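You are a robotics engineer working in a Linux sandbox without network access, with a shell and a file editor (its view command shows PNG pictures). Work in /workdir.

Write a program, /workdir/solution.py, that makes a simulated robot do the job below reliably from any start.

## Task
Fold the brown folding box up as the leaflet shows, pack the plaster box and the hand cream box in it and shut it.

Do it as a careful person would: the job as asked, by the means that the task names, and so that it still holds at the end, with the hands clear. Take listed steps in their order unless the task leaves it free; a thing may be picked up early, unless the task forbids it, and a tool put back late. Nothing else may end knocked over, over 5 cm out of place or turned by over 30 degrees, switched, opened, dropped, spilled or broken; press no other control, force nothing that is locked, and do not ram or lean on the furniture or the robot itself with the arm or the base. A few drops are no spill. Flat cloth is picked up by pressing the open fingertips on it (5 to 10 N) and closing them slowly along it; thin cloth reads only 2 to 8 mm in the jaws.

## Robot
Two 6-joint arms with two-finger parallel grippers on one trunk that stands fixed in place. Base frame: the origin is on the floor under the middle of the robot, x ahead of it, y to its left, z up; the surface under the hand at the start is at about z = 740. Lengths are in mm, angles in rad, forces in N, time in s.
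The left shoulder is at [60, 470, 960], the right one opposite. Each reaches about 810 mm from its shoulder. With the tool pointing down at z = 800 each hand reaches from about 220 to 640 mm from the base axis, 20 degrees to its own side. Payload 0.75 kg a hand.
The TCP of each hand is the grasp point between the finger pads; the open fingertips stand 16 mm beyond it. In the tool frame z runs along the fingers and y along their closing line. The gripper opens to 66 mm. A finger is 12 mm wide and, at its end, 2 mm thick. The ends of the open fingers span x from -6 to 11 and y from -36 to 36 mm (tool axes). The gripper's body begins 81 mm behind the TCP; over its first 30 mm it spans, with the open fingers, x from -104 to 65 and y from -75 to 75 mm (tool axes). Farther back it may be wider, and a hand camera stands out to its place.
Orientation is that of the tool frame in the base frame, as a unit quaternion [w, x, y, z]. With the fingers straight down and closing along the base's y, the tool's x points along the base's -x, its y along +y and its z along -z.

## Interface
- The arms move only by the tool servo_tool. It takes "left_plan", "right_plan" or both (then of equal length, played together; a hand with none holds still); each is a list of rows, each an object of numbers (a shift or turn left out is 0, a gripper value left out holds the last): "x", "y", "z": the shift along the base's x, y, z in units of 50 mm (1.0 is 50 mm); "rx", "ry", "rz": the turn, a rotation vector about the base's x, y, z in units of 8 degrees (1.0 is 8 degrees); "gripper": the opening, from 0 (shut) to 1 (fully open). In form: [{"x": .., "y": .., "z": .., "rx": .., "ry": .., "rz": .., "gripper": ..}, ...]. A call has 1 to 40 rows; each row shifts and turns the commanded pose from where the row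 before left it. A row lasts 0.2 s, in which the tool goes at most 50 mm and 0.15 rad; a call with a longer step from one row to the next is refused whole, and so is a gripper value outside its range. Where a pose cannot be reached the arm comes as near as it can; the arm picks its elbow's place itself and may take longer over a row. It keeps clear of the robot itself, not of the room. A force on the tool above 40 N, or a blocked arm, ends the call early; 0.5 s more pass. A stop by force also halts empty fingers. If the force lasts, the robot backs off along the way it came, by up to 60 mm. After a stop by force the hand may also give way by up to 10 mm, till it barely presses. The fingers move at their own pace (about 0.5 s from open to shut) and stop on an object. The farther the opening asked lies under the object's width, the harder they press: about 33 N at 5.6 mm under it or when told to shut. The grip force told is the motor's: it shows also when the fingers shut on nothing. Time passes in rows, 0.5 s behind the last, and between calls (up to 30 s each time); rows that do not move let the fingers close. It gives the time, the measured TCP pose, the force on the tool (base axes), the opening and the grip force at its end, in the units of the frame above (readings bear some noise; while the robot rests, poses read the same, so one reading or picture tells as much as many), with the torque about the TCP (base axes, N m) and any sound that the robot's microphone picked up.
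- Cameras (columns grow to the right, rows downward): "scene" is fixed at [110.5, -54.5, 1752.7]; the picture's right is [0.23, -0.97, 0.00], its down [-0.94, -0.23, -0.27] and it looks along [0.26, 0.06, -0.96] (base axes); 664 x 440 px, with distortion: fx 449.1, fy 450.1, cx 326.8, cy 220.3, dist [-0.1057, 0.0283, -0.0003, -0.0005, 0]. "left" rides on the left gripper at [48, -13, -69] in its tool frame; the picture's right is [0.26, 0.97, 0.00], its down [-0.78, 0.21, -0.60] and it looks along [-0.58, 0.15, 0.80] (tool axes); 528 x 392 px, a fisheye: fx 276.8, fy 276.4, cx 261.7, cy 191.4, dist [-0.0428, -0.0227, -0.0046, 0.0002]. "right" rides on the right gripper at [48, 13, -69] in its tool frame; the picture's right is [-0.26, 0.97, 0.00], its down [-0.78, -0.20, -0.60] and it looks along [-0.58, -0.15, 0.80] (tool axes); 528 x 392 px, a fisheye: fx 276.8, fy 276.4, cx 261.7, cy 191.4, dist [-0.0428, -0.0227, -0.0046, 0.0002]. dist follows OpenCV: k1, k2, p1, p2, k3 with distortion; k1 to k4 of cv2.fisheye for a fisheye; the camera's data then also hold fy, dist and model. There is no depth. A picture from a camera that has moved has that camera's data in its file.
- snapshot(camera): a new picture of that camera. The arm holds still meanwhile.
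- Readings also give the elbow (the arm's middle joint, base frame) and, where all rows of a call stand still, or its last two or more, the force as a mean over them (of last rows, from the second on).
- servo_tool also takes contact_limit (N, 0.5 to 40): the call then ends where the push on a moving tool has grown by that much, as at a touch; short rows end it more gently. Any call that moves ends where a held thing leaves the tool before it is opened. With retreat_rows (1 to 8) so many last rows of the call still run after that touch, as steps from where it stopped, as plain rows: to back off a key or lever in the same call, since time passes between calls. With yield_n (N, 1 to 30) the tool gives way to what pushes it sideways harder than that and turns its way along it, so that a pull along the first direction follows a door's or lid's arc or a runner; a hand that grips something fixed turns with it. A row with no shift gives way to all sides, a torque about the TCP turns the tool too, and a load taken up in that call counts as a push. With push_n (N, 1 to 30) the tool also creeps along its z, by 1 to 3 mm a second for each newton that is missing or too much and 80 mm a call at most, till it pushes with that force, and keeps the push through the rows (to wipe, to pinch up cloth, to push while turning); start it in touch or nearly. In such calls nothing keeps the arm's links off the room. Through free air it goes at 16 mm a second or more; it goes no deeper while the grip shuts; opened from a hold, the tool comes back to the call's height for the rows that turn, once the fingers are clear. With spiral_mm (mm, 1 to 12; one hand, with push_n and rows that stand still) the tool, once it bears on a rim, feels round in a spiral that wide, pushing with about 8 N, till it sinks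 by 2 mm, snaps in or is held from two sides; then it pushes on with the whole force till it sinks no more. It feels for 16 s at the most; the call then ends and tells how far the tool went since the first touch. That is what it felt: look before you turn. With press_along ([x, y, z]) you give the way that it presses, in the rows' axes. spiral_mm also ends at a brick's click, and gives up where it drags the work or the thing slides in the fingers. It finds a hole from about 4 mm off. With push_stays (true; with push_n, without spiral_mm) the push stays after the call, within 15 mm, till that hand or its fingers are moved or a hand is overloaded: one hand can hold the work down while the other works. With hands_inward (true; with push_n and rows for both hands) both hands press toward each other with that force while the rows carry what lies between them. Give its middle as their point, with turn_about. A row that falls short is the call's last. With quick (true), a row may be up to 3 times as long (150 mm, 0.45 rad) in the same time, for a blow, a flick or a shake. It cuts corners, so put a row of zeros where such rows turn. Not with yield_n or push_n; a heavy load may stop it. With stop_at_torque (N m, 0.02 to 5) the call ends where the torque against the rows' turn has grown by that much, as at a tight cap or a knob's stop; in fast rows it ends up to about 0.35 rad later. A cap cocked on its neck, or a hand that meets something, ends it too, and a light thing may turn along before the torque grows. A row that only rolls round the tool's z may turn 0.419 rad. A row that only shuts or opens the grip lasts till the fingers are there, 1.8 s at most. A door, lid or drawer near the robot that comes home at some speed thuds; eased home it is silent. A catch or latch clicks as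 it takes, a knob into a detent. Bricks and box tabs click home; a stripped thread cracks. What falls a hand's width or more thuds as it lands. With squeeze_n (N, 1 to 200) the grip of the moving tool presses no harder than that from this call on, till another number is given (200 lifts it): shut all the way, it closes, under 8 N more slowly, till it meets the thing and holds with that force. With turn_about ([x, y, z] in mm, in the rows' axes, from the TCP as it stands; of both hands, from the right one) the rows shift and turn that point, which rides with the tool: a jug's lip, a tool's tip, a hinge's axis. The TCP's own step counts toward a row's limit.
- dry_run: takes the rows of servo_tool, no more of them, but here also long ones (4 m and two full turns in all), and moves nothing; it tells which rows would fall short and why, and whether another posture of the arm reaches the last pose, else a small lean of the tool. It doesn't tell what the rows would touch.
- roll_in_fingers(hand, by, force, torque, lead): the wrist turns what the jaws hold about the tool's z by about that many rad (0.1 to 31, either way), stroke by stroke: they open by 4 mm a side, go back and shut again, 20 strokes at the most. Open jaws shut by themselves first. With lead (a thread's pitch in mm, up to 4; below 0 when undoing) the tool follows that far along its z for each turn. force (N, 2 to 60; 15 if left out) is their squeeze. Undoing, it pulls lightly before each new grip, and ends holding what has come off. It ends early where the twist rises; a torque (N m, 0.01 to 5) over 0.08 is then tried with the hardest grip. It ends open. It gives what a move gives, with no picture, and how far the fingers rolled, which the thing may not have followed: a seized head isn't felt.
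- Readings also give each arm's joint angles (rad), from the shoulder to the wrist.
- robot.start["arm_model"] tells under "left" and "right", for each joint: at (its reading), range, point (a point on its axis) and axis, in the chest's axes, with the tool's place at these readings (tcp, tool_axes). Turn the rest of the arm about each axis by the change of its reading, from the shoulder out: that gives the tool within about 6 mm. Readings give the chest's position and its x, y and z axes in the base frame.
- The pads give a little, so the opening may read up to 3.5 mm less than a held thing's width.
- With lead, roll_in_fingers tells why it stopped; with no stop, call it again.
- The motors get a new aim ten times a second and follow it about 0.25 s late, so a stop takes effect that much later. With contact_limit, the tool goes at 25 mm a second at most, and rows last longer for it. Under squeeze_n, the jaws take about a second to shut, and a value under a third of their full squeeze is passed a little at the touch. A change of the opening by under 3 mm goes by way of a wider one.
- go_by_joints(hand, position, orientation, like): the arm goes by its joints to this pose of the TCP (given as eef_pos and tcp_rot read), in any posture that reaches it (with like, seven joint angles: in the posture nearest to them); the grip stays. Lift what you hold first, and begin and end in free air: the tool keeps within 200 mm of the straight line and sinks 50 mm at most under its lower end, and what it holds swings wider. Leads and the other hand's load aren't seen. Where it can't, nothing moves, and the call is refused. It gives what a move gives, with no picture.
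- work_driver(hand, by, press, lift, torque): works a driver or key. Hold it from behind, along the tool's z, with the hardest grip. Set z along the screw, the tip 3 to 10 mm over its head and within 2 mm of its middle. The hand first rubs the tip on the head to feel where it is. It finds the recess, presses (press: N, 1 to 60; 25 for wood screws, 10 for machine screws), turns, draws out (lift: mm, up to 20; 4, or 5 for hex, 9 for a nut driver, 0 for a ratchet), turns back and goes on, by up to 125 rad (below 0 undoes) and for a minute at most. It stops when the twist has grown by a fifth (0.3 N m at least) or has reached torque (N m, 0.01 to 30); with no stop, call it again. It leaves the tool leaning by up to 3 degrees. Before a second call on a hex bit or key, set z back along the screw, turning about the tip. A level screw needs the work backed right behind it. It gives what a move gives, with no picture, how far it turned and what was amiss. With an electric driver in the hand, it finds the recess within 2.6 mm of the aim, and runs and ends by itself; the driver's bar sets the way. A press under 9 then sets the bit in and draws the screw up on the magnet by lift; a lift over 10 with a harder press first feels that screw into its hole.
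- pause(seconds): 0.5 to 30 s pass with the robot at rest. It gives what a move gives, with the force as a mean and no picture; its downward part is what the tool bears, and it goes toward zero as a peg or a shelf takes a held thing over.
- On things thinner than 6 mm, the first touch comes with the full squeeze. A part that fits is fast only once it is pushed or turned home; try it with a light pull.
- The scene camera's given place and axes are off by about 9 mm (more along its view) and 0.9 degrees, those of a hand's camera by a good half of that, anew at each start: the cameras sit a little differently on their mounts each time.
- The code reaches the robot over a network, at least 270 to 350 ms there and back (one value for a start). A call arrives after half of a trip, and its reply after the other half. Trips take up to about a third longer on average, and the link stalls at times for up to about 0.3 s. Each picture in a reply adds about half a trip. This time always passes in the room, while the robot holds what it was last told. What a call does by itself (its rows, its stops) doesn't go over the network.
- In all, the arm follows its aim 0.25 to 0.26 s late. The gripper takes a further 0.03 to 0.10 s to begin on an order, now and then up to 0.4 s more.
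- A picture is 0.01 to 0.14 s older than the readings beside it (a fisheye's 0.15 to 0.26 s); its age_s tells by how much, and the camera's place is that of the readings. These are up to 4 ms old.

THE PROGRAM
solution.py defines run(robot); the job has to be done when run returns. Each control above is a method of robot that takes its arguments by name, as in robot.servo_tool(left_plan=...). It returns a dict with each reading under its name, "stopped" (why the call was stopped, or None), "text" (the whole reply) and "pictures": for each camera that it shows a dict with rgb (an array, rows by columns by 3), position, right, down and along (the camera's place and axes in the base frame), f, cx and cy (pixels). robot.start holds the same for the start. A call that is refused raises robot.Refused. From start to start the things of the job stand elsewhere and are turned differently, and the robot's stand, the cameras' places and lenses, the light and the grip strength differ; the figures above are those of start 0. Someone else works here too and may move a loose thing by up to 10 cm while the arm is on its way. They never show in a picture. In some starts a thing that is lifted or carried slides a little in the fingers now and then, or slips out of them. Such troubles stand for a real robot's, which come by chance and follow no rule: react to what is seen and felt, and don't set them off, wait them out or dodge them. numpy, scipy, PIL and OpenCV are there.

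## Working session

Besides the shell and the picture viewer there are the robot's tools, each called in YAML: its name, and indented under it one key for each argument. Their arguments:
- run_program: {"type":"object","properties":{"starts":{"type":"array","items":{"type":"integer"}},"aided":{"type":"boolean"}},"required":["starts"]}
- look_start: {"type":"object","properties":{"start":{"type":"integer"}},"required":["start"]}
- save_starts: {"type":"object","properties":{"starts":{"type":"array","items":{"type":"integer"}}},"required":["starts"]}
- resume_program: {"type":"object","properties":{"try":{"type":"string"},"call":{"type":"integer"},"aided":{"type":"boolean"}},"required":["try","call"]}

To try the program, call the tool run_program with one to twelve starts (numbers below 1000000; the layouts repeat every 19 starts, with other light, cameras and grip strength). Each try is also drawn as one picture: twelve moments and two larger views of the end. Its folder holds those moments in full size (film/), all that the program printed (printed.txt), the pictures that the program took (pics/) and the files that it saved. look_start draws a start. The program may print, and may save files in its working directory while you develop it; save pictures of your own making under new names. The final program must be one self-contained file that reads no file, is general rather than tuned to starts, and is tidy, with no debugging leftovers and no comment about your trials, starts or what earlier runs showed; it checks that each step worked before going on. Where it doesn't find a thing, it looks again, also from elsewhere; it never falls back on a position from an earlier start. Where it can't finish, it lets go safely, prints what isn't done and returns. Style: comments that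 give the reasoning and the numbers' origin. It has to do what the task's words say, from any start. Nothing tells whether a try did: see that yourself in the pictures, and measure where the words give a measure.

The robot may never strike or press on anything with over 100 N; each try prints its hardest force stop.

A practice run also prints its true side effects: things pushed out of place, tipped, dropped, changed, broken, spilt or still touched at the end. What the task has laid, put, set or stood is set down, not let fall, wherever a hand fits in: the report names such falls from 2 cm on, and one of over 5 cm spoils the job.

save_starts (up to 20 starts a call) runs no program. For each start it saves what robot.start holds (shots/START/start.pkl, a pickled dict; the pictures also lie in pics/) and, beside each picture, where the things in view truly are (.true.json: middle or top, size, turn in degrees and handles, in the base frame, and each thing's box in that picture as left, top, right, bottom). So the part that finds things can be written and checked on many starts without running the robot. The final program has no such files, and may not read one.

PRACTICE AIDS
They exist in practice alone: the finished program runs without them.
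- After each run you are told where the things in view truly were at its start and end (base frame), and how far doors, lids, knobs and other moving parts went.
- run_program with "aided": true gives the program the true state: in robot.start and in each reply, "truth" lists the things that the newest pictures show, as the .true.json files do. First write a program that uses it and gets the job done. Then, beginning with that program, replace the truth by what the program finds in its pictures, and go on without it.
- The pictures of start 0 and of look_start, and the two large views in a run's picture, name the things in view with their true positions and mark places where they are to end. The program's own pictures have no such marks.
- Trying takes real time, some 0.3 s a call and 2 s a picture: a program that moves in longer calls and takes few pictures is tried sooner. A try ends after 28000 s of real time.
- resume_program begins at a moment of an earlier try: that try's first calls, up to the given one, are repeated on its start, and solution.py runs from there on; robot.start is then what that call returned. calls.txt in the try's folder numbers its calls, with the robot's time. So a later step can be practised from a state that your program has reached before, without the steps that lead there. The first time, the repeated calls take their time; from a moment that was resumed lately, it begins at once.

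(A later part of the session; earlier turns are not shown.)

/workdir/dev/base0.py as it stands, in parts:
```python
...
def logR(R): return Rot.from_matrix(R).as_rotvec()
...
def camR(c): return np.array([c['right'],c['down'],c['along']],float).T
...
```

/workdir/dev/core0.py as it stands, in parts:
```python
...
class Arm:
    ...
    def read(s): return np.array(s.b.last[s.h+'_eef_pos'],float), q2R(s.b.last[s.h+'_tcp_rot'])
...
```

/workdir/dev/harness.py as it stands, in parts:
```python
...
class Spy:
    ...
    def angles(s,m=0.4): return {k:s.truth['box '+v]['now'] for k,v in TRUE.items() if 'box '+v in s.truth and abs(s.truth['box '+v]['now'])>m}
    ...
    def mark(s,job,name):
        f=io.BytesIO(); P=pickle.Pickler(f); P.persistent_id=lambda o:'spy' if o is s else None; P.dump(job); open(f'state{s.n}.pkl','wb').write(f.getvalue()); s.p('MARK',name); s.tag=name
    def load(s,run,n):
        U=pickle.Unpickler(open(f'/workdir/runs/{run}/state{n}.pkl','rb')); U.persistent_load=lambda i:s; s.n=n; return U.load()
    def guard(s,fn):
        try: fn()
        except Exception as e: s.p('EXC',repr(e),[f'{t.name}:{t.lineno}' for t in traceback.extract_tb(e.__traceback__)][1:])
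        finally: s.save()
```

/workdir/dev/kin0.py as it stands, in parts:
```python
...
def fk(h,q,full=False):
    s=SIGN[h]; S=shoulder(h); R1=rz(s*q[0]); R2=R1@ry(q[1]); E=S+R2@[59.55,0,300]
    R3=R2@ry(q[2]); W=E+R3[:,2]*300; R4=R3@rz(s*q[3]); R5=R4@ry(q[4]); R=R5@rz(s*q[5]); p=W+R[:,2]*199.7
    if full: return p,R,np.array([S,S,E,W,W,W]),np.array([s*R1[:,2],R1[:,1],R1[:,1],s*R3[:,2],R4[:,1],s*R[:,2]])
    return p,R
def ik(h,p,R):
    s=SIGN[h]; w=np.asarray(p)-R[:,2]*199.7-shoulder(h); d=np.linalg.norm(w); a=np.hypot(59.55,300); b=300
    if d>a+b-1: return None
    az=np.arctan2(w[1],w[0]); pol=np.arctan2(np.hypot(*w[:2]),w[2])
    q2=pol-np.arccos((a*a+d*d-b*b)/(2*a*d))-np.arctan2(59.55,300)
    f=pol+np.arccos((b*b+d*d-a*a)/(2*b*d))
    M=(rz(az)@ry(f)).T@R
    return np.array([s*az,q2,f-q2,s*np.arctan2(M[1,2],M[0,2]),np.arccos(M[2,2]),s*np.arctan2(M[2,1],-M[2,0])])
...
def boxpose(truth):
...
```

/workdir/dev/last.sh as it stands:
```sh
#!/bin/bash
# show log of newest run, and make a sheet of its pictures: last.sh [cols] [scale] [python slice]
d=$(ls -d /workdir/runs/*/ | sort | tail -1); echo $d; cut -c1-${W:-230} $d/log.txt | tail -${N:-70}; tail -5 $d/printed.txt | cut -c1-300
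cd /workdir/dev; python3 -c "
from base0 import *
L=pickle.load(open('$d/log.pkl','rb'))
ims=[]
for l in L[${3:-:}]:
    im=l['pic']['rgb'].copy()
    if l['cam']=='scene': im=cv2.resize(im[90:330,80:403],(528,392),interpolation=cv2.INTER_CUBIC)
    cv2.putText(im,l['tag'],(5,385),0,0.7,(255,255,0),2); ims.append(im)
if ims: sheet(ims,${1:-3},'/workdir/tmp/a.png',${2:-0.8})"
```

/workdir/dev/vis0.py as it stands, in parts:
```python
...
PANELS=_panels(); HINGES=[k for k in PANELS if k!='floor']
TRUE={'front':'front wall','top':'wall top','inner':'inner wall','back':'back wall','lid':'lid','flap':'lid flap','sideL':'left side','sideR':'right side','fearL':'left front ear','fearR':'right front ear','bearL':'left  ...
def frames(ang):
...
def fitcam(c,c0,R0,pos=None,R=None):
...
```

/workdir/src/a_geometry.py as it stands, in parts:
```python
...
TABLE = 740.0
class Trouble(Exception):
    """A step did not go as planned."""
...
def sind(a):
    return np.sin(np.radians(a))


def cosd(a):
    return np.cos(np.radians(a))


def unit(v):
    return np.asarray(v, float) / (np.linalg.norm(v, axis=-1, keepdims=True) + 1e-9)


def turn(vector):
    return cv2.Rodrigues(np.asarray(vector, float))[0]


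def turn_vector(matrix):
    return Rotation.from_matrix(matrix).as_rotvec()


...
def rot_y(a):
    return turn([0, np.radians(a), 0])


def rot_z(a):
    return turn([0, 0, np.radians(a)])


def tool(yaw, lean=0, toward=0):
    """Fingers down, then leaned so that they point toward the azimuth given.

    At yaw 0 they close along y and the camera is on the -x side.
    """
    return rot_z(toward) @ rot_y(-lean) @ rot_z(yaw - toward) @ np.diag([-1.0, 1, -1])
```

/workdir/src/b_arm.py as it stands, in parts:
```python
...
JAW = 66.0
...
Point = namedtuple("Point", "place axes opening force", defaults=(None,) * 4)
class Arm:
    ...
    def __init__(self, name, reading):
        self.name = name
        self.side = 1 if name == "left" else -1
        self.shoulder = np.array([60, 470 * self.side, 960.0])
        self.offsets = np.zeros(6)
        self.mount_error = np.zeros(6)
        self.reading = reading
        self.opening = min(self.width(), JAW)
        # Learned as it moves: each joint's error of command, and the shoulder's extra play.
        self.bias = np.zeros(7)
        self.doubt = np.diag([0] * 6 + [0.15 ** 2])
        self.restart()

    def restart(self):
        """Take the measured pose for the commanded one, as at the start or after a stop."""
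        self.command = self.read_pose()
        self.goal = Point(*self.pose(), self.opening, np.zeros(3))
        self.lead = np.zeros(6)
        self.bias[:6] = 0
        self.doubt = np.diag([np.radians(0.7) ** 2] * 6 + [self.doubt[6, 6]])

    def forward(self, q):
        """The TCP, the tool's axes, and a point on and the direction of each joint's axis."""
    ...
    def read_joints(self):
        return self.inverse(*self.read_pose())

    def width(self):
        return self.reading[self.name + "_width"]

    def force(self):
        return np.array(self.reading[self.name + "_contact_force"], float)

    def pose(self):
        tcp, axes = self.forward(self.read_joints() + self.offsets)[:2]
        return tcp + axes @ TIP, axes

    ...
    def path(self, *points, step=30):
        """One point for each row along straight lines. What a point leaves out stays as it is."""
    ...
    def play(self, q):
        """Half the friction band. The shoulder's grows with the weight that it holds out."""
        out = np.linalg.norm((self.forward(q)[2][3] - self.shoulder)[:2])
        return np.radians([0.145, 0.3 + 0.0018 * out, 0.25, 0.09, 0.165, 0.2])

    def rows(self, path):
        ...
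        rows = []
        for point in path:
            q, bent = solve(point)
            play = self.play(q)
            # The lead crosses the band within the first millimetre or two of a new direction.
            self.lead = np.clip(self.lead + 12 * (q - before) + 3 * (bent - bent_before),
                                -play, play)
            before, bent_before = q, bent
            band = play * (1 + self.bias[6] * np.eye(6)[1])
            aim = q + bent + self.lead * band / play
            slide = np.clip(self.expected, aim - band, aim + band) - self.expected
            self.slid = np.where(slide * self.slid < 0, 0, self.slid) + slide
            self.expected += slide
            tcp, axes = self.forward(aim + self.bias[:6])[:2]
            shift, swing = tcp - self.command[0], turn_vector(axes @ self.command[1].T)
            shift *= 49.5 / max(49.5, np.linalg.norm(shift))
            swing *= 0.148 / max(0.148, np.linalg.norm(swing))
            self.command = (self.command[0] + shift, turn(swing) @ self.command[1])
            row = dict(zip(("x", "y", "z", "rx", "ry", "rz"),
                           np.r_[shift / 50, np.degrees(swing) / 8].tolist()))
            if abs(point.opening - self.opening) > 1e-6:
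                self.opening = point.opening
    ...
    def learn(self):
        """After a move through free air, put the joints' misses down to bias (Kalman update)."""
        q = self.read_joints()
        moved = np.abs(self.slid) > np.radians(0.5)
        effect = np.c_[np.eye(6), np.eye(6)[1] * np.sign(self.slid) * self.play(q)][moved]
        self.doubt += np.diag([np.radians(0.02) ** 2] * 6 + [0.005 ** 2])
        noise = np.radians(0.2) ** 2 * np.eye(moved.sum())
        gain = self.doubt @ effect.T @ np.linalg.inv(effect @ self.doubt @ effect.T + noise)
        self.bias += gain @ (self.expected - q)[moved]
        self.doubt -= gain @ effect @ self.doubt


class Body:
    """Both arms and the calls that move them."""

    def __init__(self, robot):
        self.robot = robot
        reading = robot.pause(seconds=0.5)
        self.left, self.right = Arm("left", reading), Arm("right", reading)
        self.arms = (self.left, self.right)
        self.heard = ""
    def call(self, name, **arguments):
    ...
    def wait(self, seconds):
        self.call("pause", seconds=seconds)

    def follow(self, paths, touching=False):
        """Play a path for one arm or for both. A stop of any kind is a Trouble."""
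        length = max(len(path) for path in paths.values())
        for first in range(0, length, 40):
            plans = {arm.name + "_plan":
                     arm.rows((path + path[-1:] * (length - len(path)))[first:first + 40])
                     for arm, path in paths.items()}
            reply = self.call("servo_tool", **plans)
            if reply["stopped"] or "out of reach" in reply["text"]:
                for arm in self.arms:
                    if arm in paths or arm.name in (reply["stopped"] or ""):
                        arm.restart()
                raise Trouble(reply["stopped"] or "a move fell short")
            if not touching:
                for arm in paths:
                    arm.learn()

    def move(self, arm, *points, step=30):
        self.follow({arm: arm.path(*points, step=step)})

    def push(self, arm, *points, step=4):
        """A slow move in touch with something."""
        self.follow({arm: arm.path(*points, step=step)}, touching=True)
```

```bash
cd /workdir; python3 - <<'E'
s=open('src/b_arm.py').read()
s=s.replace('''        # Learned as it moves: each joint's error of command, and the shoulder's extra play.
        self.bias = np.zeros(7)
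        self.doubt''','''        self.friction = 1.0
        # Covariance of the command's place and turn and of the friction, see learn().
        self.doubt''')
s=s.replace('''        self.bias[:6] = 0
        self.doubt = np.diag([np.radians(0.7) ** 2] * 6 + [self.doubt[6, 6]])''','''        self.doubt = np.diag([8.0 ** 2] * 3 + [0.02 ** 2] * 3 + [self.doubt[6, 6]])''')
s=s.replace("[0.145, 0.3 + 0.0018 * out, 0.25","[0.145, (0.3 + 0.0018 * out) * self.friction, 0.25")
s=s.replace('''            band = play * (1 + self.bias[6] * np.eye(6)[1])
            aim = q + bent + self.lead * band / play
            slide = np.clip(self.expected, aim - band, aim + band)''','''            aim = q + bent + self.lead
            slide = np.clip(self.expected, aim - play, aim + play)''').replace("aim + self.bias[:6]","aim")
i=s.index('        """After a move through free air'); j=s.index("class Body")
s=s[:i]+'''        """After a move through free air, correct what is believed of command and friction.

        The commanded pose is never told, so a Kalman filter infers it from the joints' misses.
        """
        q = self.read_joints()
        tcp, axes, pivots, lines = self.forward(q)
        moved = np.abs(self.slid) > np.radians(0.5)
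        jacobian = np.c_[np.cross(lines, tcp - pivots), lines @ axes].T
        effect = np.c_[np.linalg.pinv(jacobian),
                       -np.eye(6)[1] * np.sign(self.slid) * self.play(q)][moved]
        self.doubt += np.diag([0.2 ** 2] * 3 + [0.0003 ** 2] * 3 + [0.01 ** 2])
        noise = np.radians(0.15) ** 2 * np.eye(moved.sum())
        gain = self.doubt @ effect.T @ np.linalg.inv(effect @ self.doubt @ effect.T + noise)
        change = gain @ (q - self.expected)[moved]
        self.doubt -= gain @ effect @ self.doubt
        self.command = (self.command[0] + change[:3], self.command[1] @ turn(change[3:6]))
        self.friction += change[6]


'''+s[j:]
open('src/b_arm.py','w').write(s)
E
cd dev; cat > t8.py <<'E'
from vis0 import *
import sys
from scipy.optimize import least_squares
run=sys.argv[1]
L=pickle.load(open(f'../runs/{run}/log.pkl','rb')); T=pickle.load(open(f'../runs/{run}/touch.pkl','rb'))
DQ9={'left':np.radians([1.08,0.97,-1.09,-3.42,0.95,0.22]),'right':np.radians([-0.7,-0.82,0.75,2.86,-0.53,1.66])}
def grav(h,q):
    p,R,pts,ax=fk(h,q,True)
    ms=[((pts[1]+pts[2])/2*0.7+0.3*pts[2],0.8,2),(pts[2]*0.6+pts[3]*0.4,0.75,3),(pts[3]+R[:,2]*85-R[:,0]*15,0.75,6)]
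    return np.array([sum(ax[j]@np.cross(c-pts[j],[0,0,-9.81e-3*m]) for c,m,n in ms if j<n) for j in range(6)])
for h in ('left','right'):
    V=[l for l in L if l['cam']==h]; c0,R0=boxpose([t for l in V for t in l['truth']]); pre=[]
    for l in V:
        c=l['pic']; p=np.array(l['read'][h+'_eef_pos']); R=q2R(l['read'][h+'_tcp_rot']); q=ik(h,p,R); t=R.T@(c['position']-p); Rm=R.T@camR(c)
        p1,R1=fk(h,q+DQ9[h]); f=fitcam(c,c0,R0,p1+R1@t,R1@Rm); print(len(f['r']),'%.2f'%np.median(abs(f['r'])),end=' | ')
        pre.append((q,t,Rm,grav(h,q),f))
    print()
    def model(x,q,mode): return fk(h,q+np.radians(x[:6]+(mode&1)*x[12:18]*np.tanh(grav(h,q)/0.03)+(mode>>1)*x[18:24]*grav(h,q)))
    def res(x,mode):
        out=[]
        for q,t,Rm,g,f in pre:
            p,R=model(x,q,mode); B=Rz(x[26]); p=c0+B@(p-c0)+[x[24],x[25],0]; R=B@R
            Rc=R@rv(np.radians(x[9:12]))@Rm; pc=p+R@(t+x[6:9]); tip=Rm.T@(np.array([0,0,100])-t)
            out.append(np.r_[pc+Rc@tip-f['pos']-f['R']@tip,3*np.degrees(logR(Rc@f['R'].T))])
        return np.array(out)
    sig=np.r_[[2]*6,[4]*3,[.5]*3,[.5]*6,[.5]*6,[.5,.5,.2]]*2
    for mode in range(4):
        s=least_squares(lambda x:np.r_[res(x,mode).ravel(),x/sig],np.zeros(27),loss='soft_l1'); r=res(s.x,mode); x=s.x
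        with np.printoptions(precision=2): print(h,mode,'rms',np.sqrt((r**2).mean(0)),'off',x[:6],'cam',x[6:12],'\n  bl',x[12:18],'sag',x[18:24],x[24:])
        o=[]
        for hh,k,out in T:
            if hh!=h: continue
            for q,F in out:
                if F[2]>5: break
            p,R=model(x,q,mode); o.append('%.1f(%.0f)'%(min((p+R@[a,0,16])[2] for a in (-2,8))-743,F[2]))
        print('  touch',*o)
    for hh,k,out in T[:14:3]:
        if hh==h: print(k,[(round(float((lambda p,R:p+R@[3,0,16])(*model(x,q,mode))[2]-743),1),float(F[2])) for q,F in out])
E
python3 t8.py 023_start9
```

```text
316 0.24 | 278 0.25 | 229 0.34 | 182 0.29 | 129 0.28 | 207 0.22 | 246 0.27 | 104 0.25 | 213 0.23 | 
left 0 rms [0.41 0.37 0.49 0.75 0.42 0.35] off [ 1.17  0.68 -0.8  -3.67  0.99  0.28] cam [-8.81  2.52  0.79  0.06 -0.46 -0.04] 
  bl [-0. -0.  0. -0.  0.  0.] sag [ 0. -0.  0.  0.  0.  0.] [ 0.65 -1.11  0.26]
  touch -0.2(6) -0.4(5) -0.2(8) -0.3(8) -0.5(8) 0.2(6) 0.2(6)
left 1 rms [0.35 0.33 0.5  0.69 0.45 0.38] off [ 1.18  0.64 -0.77 -3.69  0.95  0.32] cam [-8.9   2.51  0.86  0.06 -0.47 -0.05] 
  bl [-0.    0.04 -0.05  0.03  0.09 -0.02] sag [-0.  0. -0.  0. -0.  0.] [ 0.65 -1.1   0.25]
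  touch -0.1(6) -0.3(5) -0.1(8) -0.2(8) -0.4(8) 0.3(6) 0.2(6)
left 2 rms [0.37 0.38 0.39 0.75 0.45 0.36] off [ 1.17  1.05 -1.1  -3.67  1.02  0.26] cam [-8.87  2.49  0.6   0.06 -0.48 -0.04] 
  bl [-0.  0. -0.  0. -0.  0.] sag [-0.   -0.04  0.06  0.04  0.39  0.  ] [ 0.45 -0.81  0.29]
  touch -0.1(6) -0.2(5) -0.4(8) -0.3(8) -0.5(8) 0.1(6) 0.1(6)
left 3 rms [0.33 0.37 0.4  0.72 0.47 0.4 ] off [ 1.19  0.98 -1.07 -3.68  0.99  0.31] cam [-8.91  2.48  0.64  0.06 -0.48 -0.04] 
  bl [-0.    0.06 -0.06  0.03  0.07 -0.04] sag [-0.   -0.04  0.07 -0.02  0.14  0.02] [ 0.46 -0.8   0.27]
  touch -0.1(6) -0.2(5) -0.3(8) -0.2(8) -0.4(8) 0.2(6) 0.1(6)
(-60, 60, 90, 15) [(8.7, 1.8), (4.9, 1.1), (1.5, 2.2), (0.9, 8.0), (0.9, 13.7)]
(0, 60, -90, 20) [(5.1, 1.4), (1.9, 1.6), (1.9, 6.2), (1.7, 10.5), (1.4, 14.8)]
181 0.22 | 139 0.29 | 133 0.26 | 103 0.30 | 270 0.20 | 223 0.17 | 197 0.17 | 214 0.24 | 128 0.20 | 
right 0 rms [0.33 0.82 0.62 0.89 0.62 0.35] off [-0.66 -0.48  0.3   2.87 -0.56  1.49] cam [ 2.44 -2.23  0.77 -0.66 -0.6   0.12] 
  bl [ 0.  0. -0. -0. -0. -0.] sag [-0. -0.  0. -0. -0.  0.] [-0.81 -1.96 -0.05]
  touch 0.7(6) 1.6(5) 0.5(11) 0.7(8) 0.9(6) 1.2(6) 1.1(8)
right 1 rms [0.45 0.7  0.61 0.87 0.56 0.34] off [-0.68 -0.6   0.45  2.9  -0.4   1.53] cam [ 2.49 -2.06  1.27 -0.7  -0.59  0.12] 
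  bl [ 0.   -0.04  0.03  0.05 -0.25 -0.1 ] sag [-0.  0.  0. -0.  0. -0.] [-0.67 -1.61  0.02]
  touch 1.3(6) 2.2(5) 1.1(11) 1.3(8) 1.5(6) 1.7(6) 1.7(8)
right 2 rms [0.46 0.74 0.56 0.91 0.61 0.34] off [-0.67 -0.75 -0.25  2.87 -0.63  1.55] cam [ 2.33 -2.25  1.02 -0.68 -0.63  0.12] 
  bl [-0. -0.  0.  0.  0. -0.] sag [-0.    0.01  0.27  0.29 -0.09 -0.08] [-0.6  -1.29  0.02]
  touch 1.3(6) 2.0(5) 1.6(11) 1.2(8) 1.3(6) 1.9(6) 2.0(8)
right 3 rms [0.54 0.65 0.54 0.88 0.56 0.35] off [-0.69 -0.78 -0.09  2.9  -0.5   1.57] cam [ 2.37 -2.11  1.4  -0.7  -0.62  0.12] 
  bl [ 0.   -0.05 -0.01  0.07 -0.23 -0.09] sag [ 0.    0.01  0.26  0.03  0.17 -0.04] [-0.5  -1.08  0.06]
  touch 1.8(6) 2.5(5) 2.0(11) 1.7(8) 1.8(6) 2.3(6) 2.4(8)
(0, 40, 90, 0) [(2.1, 3.6), (1.9, 5.6), (1.8, 8.1), (2.0, 13.3), (1.5, 15.1)]
(0, 60, 0, 0) [(3.1, 2.0), (1.7, 8.3), (1.7, 11.9), (1.7, 14.4), (1.4, 16.8)]
(0, 60, 0, 25) [(4.3, 1.4), (2.6, 3.6), (2.5, 7.8), (2.5, 12.0), (2.4, 15.6)]
```

```bash
cd /workdir
cat > src/c_box.py <<'E'
from b_arm import *
# ---------------------------------------------------------------- the box

# The blank as the hand cameras measure it. Its own axes: origin in the middle of the floor,
# X across, Y toward the lid, Z up from the table.
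CARD = 3.0
HALF_X, HALF_Y = 86.5, 76.5
WALL = 53.0
EAR_Y = 73.2
LID, LID_X, WING = 143.5, 82.3, 44.7

Panel = namedtuple("Panel", "parent hinge axis outline")


def cut_blank():
    """The panels, parents first. Each outline begins and ends on the panel's hinge."""
    def across(parent, way, half):
        outline = half + [(-x, y) for x, y in reversed(half)]
        return Panel(parent, (0, half[0][1]), (way, 0), np.array(outline))

    panels = {
        "floor": across(None, 1, [(86.5, -76.5), (86.5, 76.5)]),
        "front wall": across("floor", -1, [(87.5, -76.5), (87.5, -129.5)]),
        "wall top": across("front wall", -1, [(85, -129.5), (85, -136.5)]),
        "inner wall": across("wall top", -1, [(84.5, -136.5), (81.5, -186.5), (65, -186.5),
                                              (63, -189.5), (32, -189.5), (30, -186.5)]),
        "back wall": across("floor", 1, [(85, 76.5), (85, 129.5)]),
        "lid": across("back wall", 1, [(82.3, 129.5), (82.3, 273)]),
        "flap": across("lid", 1, [(77, 273), (65, 318)]),
    }
    for name, k in (("near", -1), ("far", 1)):
        side = [(86.5, -73.2), (139.5, -73.2), (139.5, 73.2), (86.5, 73.2)]
        ear = [(90, 73.2), (90, 132.5), (126.5, 132.5), (138, 113), (138, 73.2)]
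        wing = [(82.3, 136), (94, 141), (106, 152), (118, 169), (127, 188), (127, 249), (82.3, 265)]
        panels[name + " side"] = Panel("floor", (k * 86.5, 0), (0, -k), np.array(side) * (k, 1))
        for end, e in ((" front ear", -1), (" back ear", 1)):
            panels[name + end] = Panel(name + " side", (0, e * 73.2), (e, 0),
                                       np.array(ear) * (k, e))
        panels[name + " wing"] = Panel("lid", (k * 82.3, 0), (0, -k), np.array(wing) * (k, 1))
    return panels


PANELS = cut_blank()
HINGES = list(PANELS)[1:]
SIDE_NAME = {-1: "near", 1: "far"}


class Box:
    """What is known of the box: where it lies and how far each crease is folded."""

    def __init__(self, x, y, yaw):
        self.state = dict.fromkeys(HINGES, 0.0) | {"x": x, "y": y, "yaw": yaw}

    def axes(self):
        return rot_z(self.state["yaw"])

    def to_base(self, place):
        return np.asarray(place, float) @ self.axes().T + [self.state["x"], self.state["y"], TABLE]

    def from_base(self, place):
        return (place - self.to_base([0, 0, 0])) @ self.axes()

    def frames(self):
        """For each panel the turn and shift that take its flat middle plane to the base frame."""
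        frames = {"floor": (self.axes(), self.to_base([0, 0, CARD / 2]))}
        for name in HINGES:
            panel = PANELS[name]
            fold = turn(np.r_[panel.axis, 0] * np.radians(self.state[name]))
            hinge = np.r_[panel.hinge, 0]
            axes, shift = frames[panel.parent]
            frames[name] = (axes @ fold, shift + axes @ (hinge - fold @ hinge))
        return frames
E
cat > dev/steps1.py <<'E'
from harness import *
from c_box import *
NAMES={'front':'front wall','top':'wall top','inner':'inner wall','back':'back wall','lid':'lid','flap':'flap'}
for a,b in (('L','near'),('R','far')): NAMES|={'side'+a:b+' side','fear'+a:b+' front ear','bear'+a:b+' back ear','wing'+a:b+' wing'}
class Job(Body):
    def __init__(s,robot):
        super().__init__(robot); s.box=Box(0,0,0)
        s.left.offsets=np.radians([1.17,.68,-.8,-3.67,.99,.28]); s.right.offsets=np.radians([-.66,-.48,.3,2.87,-.56,1.49])
        for a in s.arms: a.restart()
    def look(s,*cams):
        T={}
        for c in cams or ('scene',): s.call('snapshot',camera=c); T.update(s.robot.truth)
        s.take(T); s.robot.p('LOOK',{k:round(float(v),1) for k,v in s.box.state.items() if abs(v)>.5})
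    def take(s,T=None):
        T=T or s.robot.truth
        if 'box' in T: c0,R0=boxpose(T); s.box.state|=dict(x=c0[0],y=c0[1]+1.5,yaw=np.degrees(turn_vector(R0)[2]))
        s.box.state|={NAMES[k]:T['box '+v]['now'] for k,v in TRUE.items() if 'box '+v in T}
    def at(s,p,Q,out=None,w=JAW,f=(0,0,0)):
        side=0 if out is None else np.sign(np.dot(out,Q[:,1])); R=s.box.axes()@Q; s.off=np.array([3,side*w/2,0])
        return Point(s.box.to_base(p)-R@s.off,R,w,s.box.axes()@f)
    def face(s,a,lean=15): return tool(90*a.side,lean,-90*a.side)
    def pad(s,a): p,R=a.pose(); return s.box.from_base(p+R@s.off)
    def show(s,a,tag,*names):
        A=s.robot.angles(-1); bx=s.robot.truth.get('box')
        s.robot.p(tag,s.pad(a),'e',s.box.axes().T@(a.pose()[0]-a.goal.place),'F',(s.box.axes().T@a.force()).round(),'w',a.width(),[A.get(k) for k in names],*((s.box.from_base(bx['centre'])[:2].round(),bx['yaw'],bx['tilt']) if bx else ()))
    def up(s,a,z=90): p=a.goal.place.copy(); p[2]=TABLE+z; s.move(a,Point(force=np.zeros(3)),Point(p))
    def hold(s,a,x,y,w=JAW,lean=15,f=14):
        Q=s.face(a,lean); s.move(a,s.at((x,y,90),Q,w=w),s.at((x,y,14),Q,w=w))
        s.push(a,s.at((x,y,4),Q,w=w),s.at((x,y,4),Q,w=w,f=(0,0,-f))); s.show(a,'hold')
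    def slide(s,c=(384,20)):
        a=s.left; Q=s.face(a,10); s.hold(a,0,50,lean=10,f=10); st=dict(s.box.state); way=[]; d=np.r_[c[0]-st['x'],c[1]-st['y'],0]
        for t in np.linspace(0,1.05,6): s.box.state|=dict(x=st['x']+d[0]*t,y=st['y']+d[1]*t,yaw=st['yaw']*(1-t)); way.append(s.at((0,50,4),Q,f=(0,0,-10)+5*unit(d)))
        s.push(a,*way,step=8); s.show(a,'slid'); s.up(a)
    def side(s,k,Y=28):
        a=s.left; name='side'+'LR'[k>0]; Q=lambda l:rot_y(k*l)@s.face(a,15); out=(k,0,0)
        def at(t,r,fr=0,ft=0,fz=0,l=8,dz=0): return s.at((k*(86.5+r*cosd(t)),Y,1.3+r*sind(t)+dz),Q(l),out,f=(-k*(fr*cosd(t)+ft*sind(t)),0,-fr*sind(t)+ft*cosd(t)+fz))
        s.move(a,at(0,59,dz=80),at(0,59,dz=10))
        for n in range(3):
            s.push(a,at(0,59),at(0,59,fz=-3),at(0,53,8,fz=-3),step=3); s.show(a,'push',name)
            for t in (5,10,20,30,40): s.push(a,at(t,53,7,min(3,t/4)),step=3); s.show(a,t,name)
            s.move(a,at(35,62),at(0,62,dz=4),step=10); s.show(a,'rest',name)
            r=s.robot.angles().get(name,0); d=53*sind(r)-5
            if r>12: break
        else: raise Trouble('no lift')
        def under(t):
            e=np.array([53*cosd(t)+1.5*sind(t)-d*sind(12),53*sind(t)-1.5*cosd(t)-d*cosd(12)]); return at(np.degrees(np.arctan2(e[1],e[0])),np.hypot(*e),np.interp(t,[30,60],[5,0]),min(4,t/10))
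        s.push(a,*[under(t) for t in np.linspace(r,75,6)]); s.show(a,'under',name)
        s.push(a,*[at(t,40,0,5,l=np.interp(t,[90,131],[8,5])) for t in (85,100,110,120,131)]); s.show(a,'over',name)
        s.wait(8); s.show(a,'held',name)
        s.move(a,at(100,45,l=5),at(90,90,l=5),step=10); s.show(a,'off',name)
    def ear(s,k,e):
        a=s.left if e>0 else s.right; sn='side'+'LR'[k>0]; name='fb'[e>0]+'ear'+'LR'[k>0]; Q=s.face(a,12); z=30; x0=86.5+z*cosd(s.box.state[NAMES[sn]])
        def at(t,r=36,dz=0,w=JAW): return s.at((k*(x0-r*sind(t)),e*(73.2+r*cosd(t)),z+dz),Q,(-k,0,0),w)
        s.move(a,at(-40,48,50),at(-40,48))
        for t in (0,30,60,90,120):
            s.push(a,at(t-15),at(t),step=6); s.show(a,t,sn,name)
        s.push(a,at(135,w=40),at(150,w=23),at(168,w=10)); s.show(a,'pinch',sn,name)
        s.wait(8); s.show(a,'held',sn,name)
        s.move(a,at(150,w=33),at(130,dz=25),at(130,dz=55),step=8); s.show(a,'off',sn,name)
E
cat > solution.py <<'E'
import sys; sys.path.insert(0,'/workdir/dev')
from steps1 import *
def run(robot):
    s=Spy(robot); s.guard(lambda:main(s))
def main(s):
    b=Job(s); L,R=b.arms
    b.look(); b.slide(); b.look(); b.hold(R,0,-28,46); b.look('left','scene'); s.mark(b,'sides')
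    b.side(-1); b.look('left','scene'); b.side(1); b.look('left','scene'); s.mark(b,'ears')
    b.ear(-1,1); b.ear(1,1); b.look('left','scene')
E
```

```text
(no output)
```

run_program:
  starts: [9]
  aided: true

```text
start 9: the program ran to its end; ended at 73 s after 32 calls; force stops 0; side effects: order box is still touched; picture: runs/024_start9/film.png
truly, at the start (base frame, mm): brown folding box middle [422.0, 66.0, 741.0], turned 4.0 degrees; plaster box middle [495.0, -320.0, 751.0], turned -171.0 degrees; brown folding box inside top [422.0, 68.0, 743.0], turned 4.0 degrees; hand cream box middle [576.0, -211.0, 753.0], turned 147.0 degrees; brown folding box inner wall middle [432.0, -96.0, 741.0], turned to -0.0 degrees (shut 90.0, open 0.0); brown folding box left side middle [309.0, 59.0, 741.0], turned to -0.0 degrees (shut 90.0, open 0.0); brown folding box left back ear middle [302.0, 161.0, 741.0], turned to 0.0 degrees (shut 90.0, open 0.0); brown folding box wall top middle [430.0, -67.0, 741.0], turned to -0.0 degrees (shut 90.0, open 0.0); brown folding box back wall middle [415.0, 169.0, 741.0], turned to -0.0 degrees (shut 90.0, open 0.0); brown folding box left front ear middle [316.0, -44.0, 741.0], turned to -0.0 degrees (shut 90.0, open 0.0); brown folding box front wall middle [428.0, -37.0, 741.0], turned to -0.0 degrees (shut 90.0, open 0.0); brown folding box left lid wing middle [307.0, 263.0, 741.0], turned to 0.0 degrees (shut 90.0, open 0.0); yellow-taped parcel middle [388.0, -435.0, 761.0], turned -93.0 degrees; brown folding box lid middle [409.0, 267.0, 741.0], turned to 0.0 degrees (shut 90.0, open 0.0); brown folding box right side middle [535.0, 73.0, 741.0], turned to -0.0 degrees (shut 90.0, open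 0.0); brown folding box right back ear middle [528.0, 175.0, 741.0], turned to 0.0 degrees (shut 90.0, open 0.0)
truly, at the end (base frame, mm): brown folding box middle [391.0, 19.0, 741.0], turned 1.0 degrees; plaster box middle [495.0, -320.0, 751.0], turned -171.0 degrees; brown folding box inside top [391.0, 21.0, 743.0], turned 1.0 degrees; hand cream box middle [576.0, -211.0, 753.0], turned 147.0 degrees; brown folding box right side middle [505.0, 22.0, 741.0], turned to 0.0 degrees (shut 90.0, open 0.0); brown folding box front wall middle [394.0, -84.0, 742.0], turned to 0.1 degrees (shut 90.0, open 0.0); brown folding box right back ear middle [502.0, 124.0, 742.0], turned to 0.3 degrees (shut 90.0, open 0.0); brown folding box left side middle [301.0, 17.0, 768.0], turned to 80.5 degrees (shut 90.0, open 0.0); brown folding box wall top middle [394.0, -114.0, 742.0], turned to -0.1 degrees (shut 90.0, open 0.0); brown folding box left front ear middle [302.0, -85.0, 768.0], turned to -1.0 degrees (shut 90.0, open 0.0); brown folding box back wall middle [389.0, 123.0, 741.0], turned to 0.0 degrees (shut 90.0, open 0.0); brown folding box inner wall middle [395.0, -143.0, 742.0], turned to -0.0 degrees (shut 90.0, open 0.0); brown folding box right front ear middle [507.0, -81.0, 742.0], turned to 0.0 degrees (shut 90.0, open 0.0); brown folding box left back ear middle [298.0, 120.0, 768.0], turned to -1.0 degrees (shut 90.0, open 0.0); brown folding box right lid wing middle [489.0, 226.0, 742.0], turned to 0.1 degrees (shut 90.0, open 0.0); brown folding box lid middle [387.0, 221.0, 742.0], turned to -0.0 degrees (shut 90.0, open 0.0)
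truly, parts that move: brown folding box inner wall turns from 90 (shut) to 0 (open) degrees: -0 at the start, -0 to -0 on the way, -0 at the end; brown folding box left side turns from 90 (shut) to 0 (open) degrees: -0 at the start, -0 to 136.4 on the way, 80.5 at the end; brown folding box left back ear turns from 90 (shut) to 0 (open) degrees: 0 at the start, -3.7 to 0.1 on the way, -1 at the end; brown folding box wall top turns from 90 (shut) to 0 (open) degrees: -0 at the start, -0.1 to -0 on the way, -0.1 at the end; brown folding box back wall turns from 90 (shut) to 0 (open) degrees: -0 at the start, -0 to 0.1 on the way, 0 at the end; brown folding box left front ear turns from 90 (shut) to 0 (open) degrees: -0 at the start, -3.7 to -0 on the way, -1 at the end; brown folding box front wall turns from 90 (shut) to 0 (open) degrees: -0 at the start, -0 to 0.2 on the way, 0.1 at the end; brown folding box left lid wing turns from 90 (shut) to 0 (open) degrees: 0 at the start, 0 to 0.1 on the way, 0.1 at the end
```

```bash
cd /workdir; dev/last.sh 3 0.7 -4:
```

```text
/workdir/runs/024_start9/
2 LOOK {'x': 421.8, 'y': 67.3, 'yaw': 3.6}
4 hold [-1.6 51.4  2.9] e [-1.6  1.4 -1. ] F [-0. -2. 14.] w 65.9 [] [ 0. -2.] 4.0 0
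5 slid [ 1.5 53.1  3.5] e [ 1.5  3.1 -0.5] F [ 1.  5. 15.] w 65.9 [] [7. 0.] 1.0 0
7 LOOK {'x': 389.0, 'y': 18.7, 'yaw': 0.7}
9 hold [ -2.2 -26.    5. ] e [-2.2  2.   1. ] F [ 2.  4. 20.] w 46.7 [] [2. 2.] 1.0 0
11 LOOK {'x': 390.5, 'y': 22.4, 'yaw': 1.0}
11 MARK sides
13 push [-139.6   33.8   -3.2] e [-0.1  5.4 -4.3] F [-9.  4.  3.] w 65.9 [-0.0] [ 0. -1.] 1.0 0
14 5 [-138.5   33.4    2.6] e [ 0.8  4.8 -3.2] F [-8.  3. -4.] w 65.9 [5.8] [ 1. -2.] 1.0 0
15 10 [-137.3   32.7    6.8] e [ 1.4  3.9 -3.3] F [-6.  3. -4.] w 65.9 [10.7] [ 1. -3.] 1.0 0
16 20 [-134.9   32.5   15.8] e [ 1.4  3.9 -3.2] F [-7.  3. -4.] w 65.9 [20.7] [ 2. -3.] 1.0 0
17 30 [-131.3   32.2   23.5] e [ 1.1  3.7 -4. ] F [-7.  3. -3.] w 65.9 [29.8] [ 2. -3.] 1.0 0
18 40 [-126.2   32.3   31.6] e [ 0.9  3.7 -3.4] F [-6.  3. -2.] w 65.9 [40.5] [ 2. -3.] 1.0 0
19 rest [-149.1   29.5    4.6] e [-0.5  1.3 -0.7] F [ 1. -1.  0.] w 65.9 [15.8] [ 2. -3.] 1.0 0
20 under [-100.    27.4   43. ] e [-0.3 -1.   0.3] F [-4.  3.  1.] w 65.9 [74.4] [ 2. -3.] 1.0 0
21 over [-62.6  29.6  27.1] e [-2.3  1.4 -4.5] F [-7.  5.  6.] w 65.9 [135.6] [ 2. -3.] 1.0 0
22 held [-61.7  29.4  27. ] e [-1.4  1.2 -4.6] F [-6.  3.  7.] w 65.9 [136.4] [ 2. -3.] 1.0 0
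23 off [-85.9  26.9  91.7] e [ 0.6 -1.1  0.5] F [ 0.  1. -2.] w 65.9 [80.5] [ 2. -3.] 1.0 0
25 LOOK {'near side': 80.5, 'near front ear': -1.0, 'near back ear': -1.0, 'x': 392.8, 'y': 20.5, 'yaw': 0.7}
27 push [138.8  25.9   1.1] e [-0.7 -2.5  0.1] F [ 9. -2.  4.] w 66.1 [0.3] [ 0. -2.] 1.0 0
28 5 [136.6  25.4   1.2] e [-2.6 -3.1 -4. ] F [ 5. -1. -2.] w 66.1 [0.5] [ 0. -2.] 1.0 0
29 10 [136.1  25.8   5.4] e [-2.6 -2.6 -4.5] F [13. -4. -2.] w 66.1 [4.8] [-1. -1.] 1.0 0
30 20 [123.9  18.   15.5] e [-12.3  -9.7  -2.7] F [-2.  1. -2.] w 66.1 [0.0] [-2. -1.] 1.0 0
31 30 [119.3  19.   16.8] e [-13.   -8.9  -9.8] F [ 6. -4. -1.] w 66.1 [0.0] [-2. -1.] 1.0 0
32 40 [113.4  19.9  22. ] e [-13.5  -8.1 -11.9] F [ 6. -5. -1.] w 66.1 [0.0] [-2. -1.] 1.0 0
32 EXC OutOfReach('the left hand cannot reach [508.  53. 749.]') ['<lambda>:4', 'main:8', 'side:41', 'move:230', 'path:108', 'joints_for:100']
```

```bash
cd /workdir; python3 - <<'E'
s=open('src/b_arm.py').read()
s=s.replace("def follow(self, paths, touching=False):","def follow(self, paths, touching=False, **options):").replace('"servo_tool", **plans)','"servo_tool", **plans, **options)')
s=s.replace("def push(self, arm, *points, step=4):","def push(self, arm, *points, step=4, **options):").replace("touching=True)","touching=True, **options)")
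open('src/b_arm.py','w').write(s)
E
cat > solution.py <<'E'
import sys; sys.path.insert(0,'/workdir/dev')
from steps1 import *
def run(robot):
    s=Spy(robot); s.guard(lambda:main(s))
def main(spy):
    s=Job(spy); L,R=s.arms; a=L; k=1; name='sideR'
    s.look(); s.slide((355,70)); s.look(); s.hold(R,10,-35,66,22); s.look('left','scene'); spy.mark(s,'far')
    Q=rot_y(8)@s.face(a,8)
    def at(t,r,fr=0,ft=0,fz=0,dz=0,w=50,cmd=None):
        p=s.at((86.5+r*cosd(t),28,.7+r*sind(t)+dz),Q,(1,0,0),w,f=(-(fr*cosd(t)+ft*sind(t)),0,-fr*sind(t)+ft*cosd(t)+fz)); return p._replace(opening=w if cmd is None else cmd)
    s.move(a,at(0,53,dz=80,cmd=66),at(0,53,dz=10,cmd=66))
    s.push(a,at(0,53,cmd=66),at(0,53,fz=-2,cmd=66),step=3); s.show(a,'down',name)
    s.push(a,at(0,53,fz=-2,cmd=0),*[at(0,53,8,fz=-2,cmd=0)]*8,squeeze_n=4); s.show(a,'sq',name)
    s.wait(2); s.show(a,'sq',name)
    for t in (3,6,10,15,20,30,40): s.push(a,at(t,53,7,3,cmd=0),step=3); s.show(a,t,name)
E
```

```text
(no output)
```

run_program:
  starts: [9]
  aided: true

```text
start 9: the program ran to its end; ended at 50 s after 22 calls; force stops 0; side effects: order box is still touched; picture: runs/025_start9/film.png
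truly, at the start (base frame, mm): brown folding box middle [422.0, 66.0, 741.0], turned 4.0 degrees; plaster box middle [495.0, -320.0, 751.0], turned -171.0 degrees; brown folding box inside top [422.0, 68.0, 743.0], turned 4.0 degrees; hand cream box middle [576.0, -211.0, 753.0], turned 147.0 degrees; brown folding box inner wall middle [432.0, -96.0, 741.0], turned to -0.0 degrees (shut 90.0, open 0.0); brown folding box left side middle [309.0, 59.0, 741.0], turned to -0.0 degrees (shut 90.0, open 0.0); brown folding box left back ear middle [302.0, 161.0, 741.0], turned to 0.0 degrees (shut 90.0, open 0.0); brown folding box wall top middle [430.0, -67.0, 741.0], turned to -0.0 degrees (shut 90.0, open 0.0); brown folding box back wall middle [415.0, 169.0, 741.0], turned to -0.0 degrees (shut 90.0, open 0.0); brown folding box left front ear middle [316.0, -44.0, 741.0], turned to -0.0 degrees (shut 90.0, open 0.0); brown folding box front wall middle [428.0, -37.0, 741.0], turned to -0.0 degrees (shut 90.0, open 0.0); brown folding box left lid wing middle [307.0, 263.0, 741.0], turned to 0.0 degrees (shut 90.0, open 0.0); yellow-taped parcel middle [388.0, -435.0, 761.0], turned -93.0 degrees; brown folding box lid middle [409.0, 267.0, 741.0], turned to 0.0 degrees (shut 90.0, open 0.0); brown folding box right side middle [535.0, 73.0, 741.0], turned to -0.0 degrees (shut 90.0, open 0.0); brown folding box right back ear middle [528.0, 175.0, 741.0], turned to 0.0 degrees (shut 90.0, open 0.0)
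truly, at the end (base frame, mm): brown folding box middle [357.0, 68.0, 741.0], turned 5.0 degrees; plaster box middle [495.0, -320.0, 751.0], turned -171.0 degrees; brown folding box inside top [357.0, 70.0, 743.0], turned 5.0 degrees; hand cream box middle [576.0, -211.0, 753.0], turned 147.0 degrees; brown folding box right side middle [470.0, 78.0, 741.0], turned to 0.0 degrees (shut 90.0, open 0.0); brown folding box front wall middle [366.0, -35.0, 742.0], turned to 0.3 degrees (shut 90.0, open 0.0); brown folding box right back ear middle [461.0, 180.0, 742.0], turned to 0.1 degrees (shut 90.0, open 0.0); brown folding box wall top middle [369.0, -64.0, 742.0], turned to 0.0 degrees (shut 90.0, open 0.0); brown folding box inner wall middle [371.0, -94.0, 742.0], turned to 0.0 degrees (shut 90.0, open 0.0); brown folding box right front ear middle [479.0, -24.0, 742.0], turned to 0.0 degrees (shut 90.0, open 0.0); brown folding box left side middle [245.0, 59.0, 742.0], turned to 0.3 degrees (shut 90.0, open 0.0); brown folding box left front ear middle [254.0, -44.0, 742.0], turned to 0.0 degrees (shut 90.0, open 0.0); brown folding box back wall middle [349.0, 171.0, 741.0], turned to 0.0 degrees (shut 90.0, open 0.0); brown folding box right lid wing middle [442.0, 281.0, 742.0], turned to 0.1 degrees (shut 90.0, open 0.0); brown folding box left back ear middle [236.0, 161.0, 742.0], turned to 0.1 degrees (shut 90.0, open 0.0); brown folding box lid middle [340.0, 269.0, 742.0], turned to -0.0 degrees (shut 90.0, open 0.0)
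truly, parts that move: brown folding box inner wall turns from 90 (shut) to 0 (open) degrees: -0 at the start, -0 to -0 on the way, 0 at the end; brown folding box left side turns from 90 (shut) to 0 (open) degrees: -0 at the start, -0 to 0.3 on the way, 0.3 at the end; brown folding box left back ear turns from 90 (shut) to 0 (open) degrees: 0 at the start, 0 to 0.1 on the way, 0.1 at the end; brown folding box wall top turns from 90 (shut) to 0 (open) degrees: -0 at the start, -0 to -0 on the way, 0 at the end; brown folding box back wall turns from 90 (shut) to 0 (open) degrees: -0 at the start, -0 to 0.1 on the way, 0 at the end; brown folding box left front ear turns from 90 (shut) to 0 (open) degrees: -0 at the start, -0 to -0 on the way, 0 at the end; brown folding box front wall turns from 90 (shut) to 0 (open) degrees: -0 at the start, -0 to 0.3 on the way, 0.3 at the end; brown folding box left lid wing turns from 90 (shut) to 0 (open) degrees: 0 at the start, 0 to 0 on the way, -0 at the end
```

```bash
cd /workdir; dev/last.sh 3 0.7 -4:
```

```text
/workdir/runs/025_start9/
2 LOOK {'x': 421.8, 'y': 67.3, 'yaw': 3.6}
4 hold [-1.5 51.5  2.9] e [-1.5  1.5 -1. ] F [ 0. -3. 17.] w 65.9 [] [ 1. -2.] 4.0 0
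5 slid [-2.2 52.   3.8] e [-2.2  2.  -0.2] F [ 4. -2.  6.] w 65.9 [] [11. -4.] 3.0 0
7 LOOK {'x': 362.3, 'y': 67.3, 'yaw': 2.9}
9 hold [  8.2 -32.9   5.7] e [-1.8  2.1  1.7] F [ 4.  6. 23.] w 66.4 [] [1. 1.] 3.0 0
11 LOOK {'x': 363.1, 'y': 69.9, 'yaw': 3.1}
11 MARK far
13 down [137.4  29.8   1.2] e [-2.1  1.6  0.9] F [-6.  4. 11.] w 64.8 [0.1] [-0. -2.] 3.0 0
14 sq [144.   35.   -1.3] e [ 4.5  6.5 -1.8] F [12.  4.  5.] w 24.4 [0.1] [-5. -2.] 5.0 0
15 sq [143.9  35.   -1.4] e [ 4.3  6.6 -1.8] F [11.  3.  5.] w 24.2 [0.1] [-5. -2.] 5.0 0
16 3 [144.1  35.4  -0. ] e [ 4.6  6.7 -3.2] F [ 9.  5. -3.] w 23.9 [1.7] [-5. -2.] 5.0 0
17 6 [144.3  35.    2.5] e [ 5.1  6.4 -3.5] F [12.  2. -3.] w 23.7 [4.2] [-5. -2.] 5.0 0
18 10 [143.7  34.9   5.1] e [ 4.9  6.3 -4.5] F [12.  1. -3.] w 23.8 [7.1] [-5. -2.] 5.0 0
19 15 [142.2  35.6   9.4] e [ 4.5  7.  -4.6] F [13.  3. -3.] w 24.2 [12.0] [-5. -2.] 5.0 0
20 20 [126.   22.1  12.4] e [-10.2  -6.   -5.6] F [ 3. -3. -1.] w 22.4 [0.0] [-6. -2.] 5.0 0
21 30 [118.4  22.5  18.3] e [-13.8  -5.4  -7.9] F [ 5. -3. -2.] w 0.1 [0.0] [-6. -2.] 5.0 0
22 40 [113.8  22.9  23.7] e [-13.1  -5.  -10. ] F [ 5. -4. -1.] w 0.1 [0.0] [-6. -2.] 5.0 0
```

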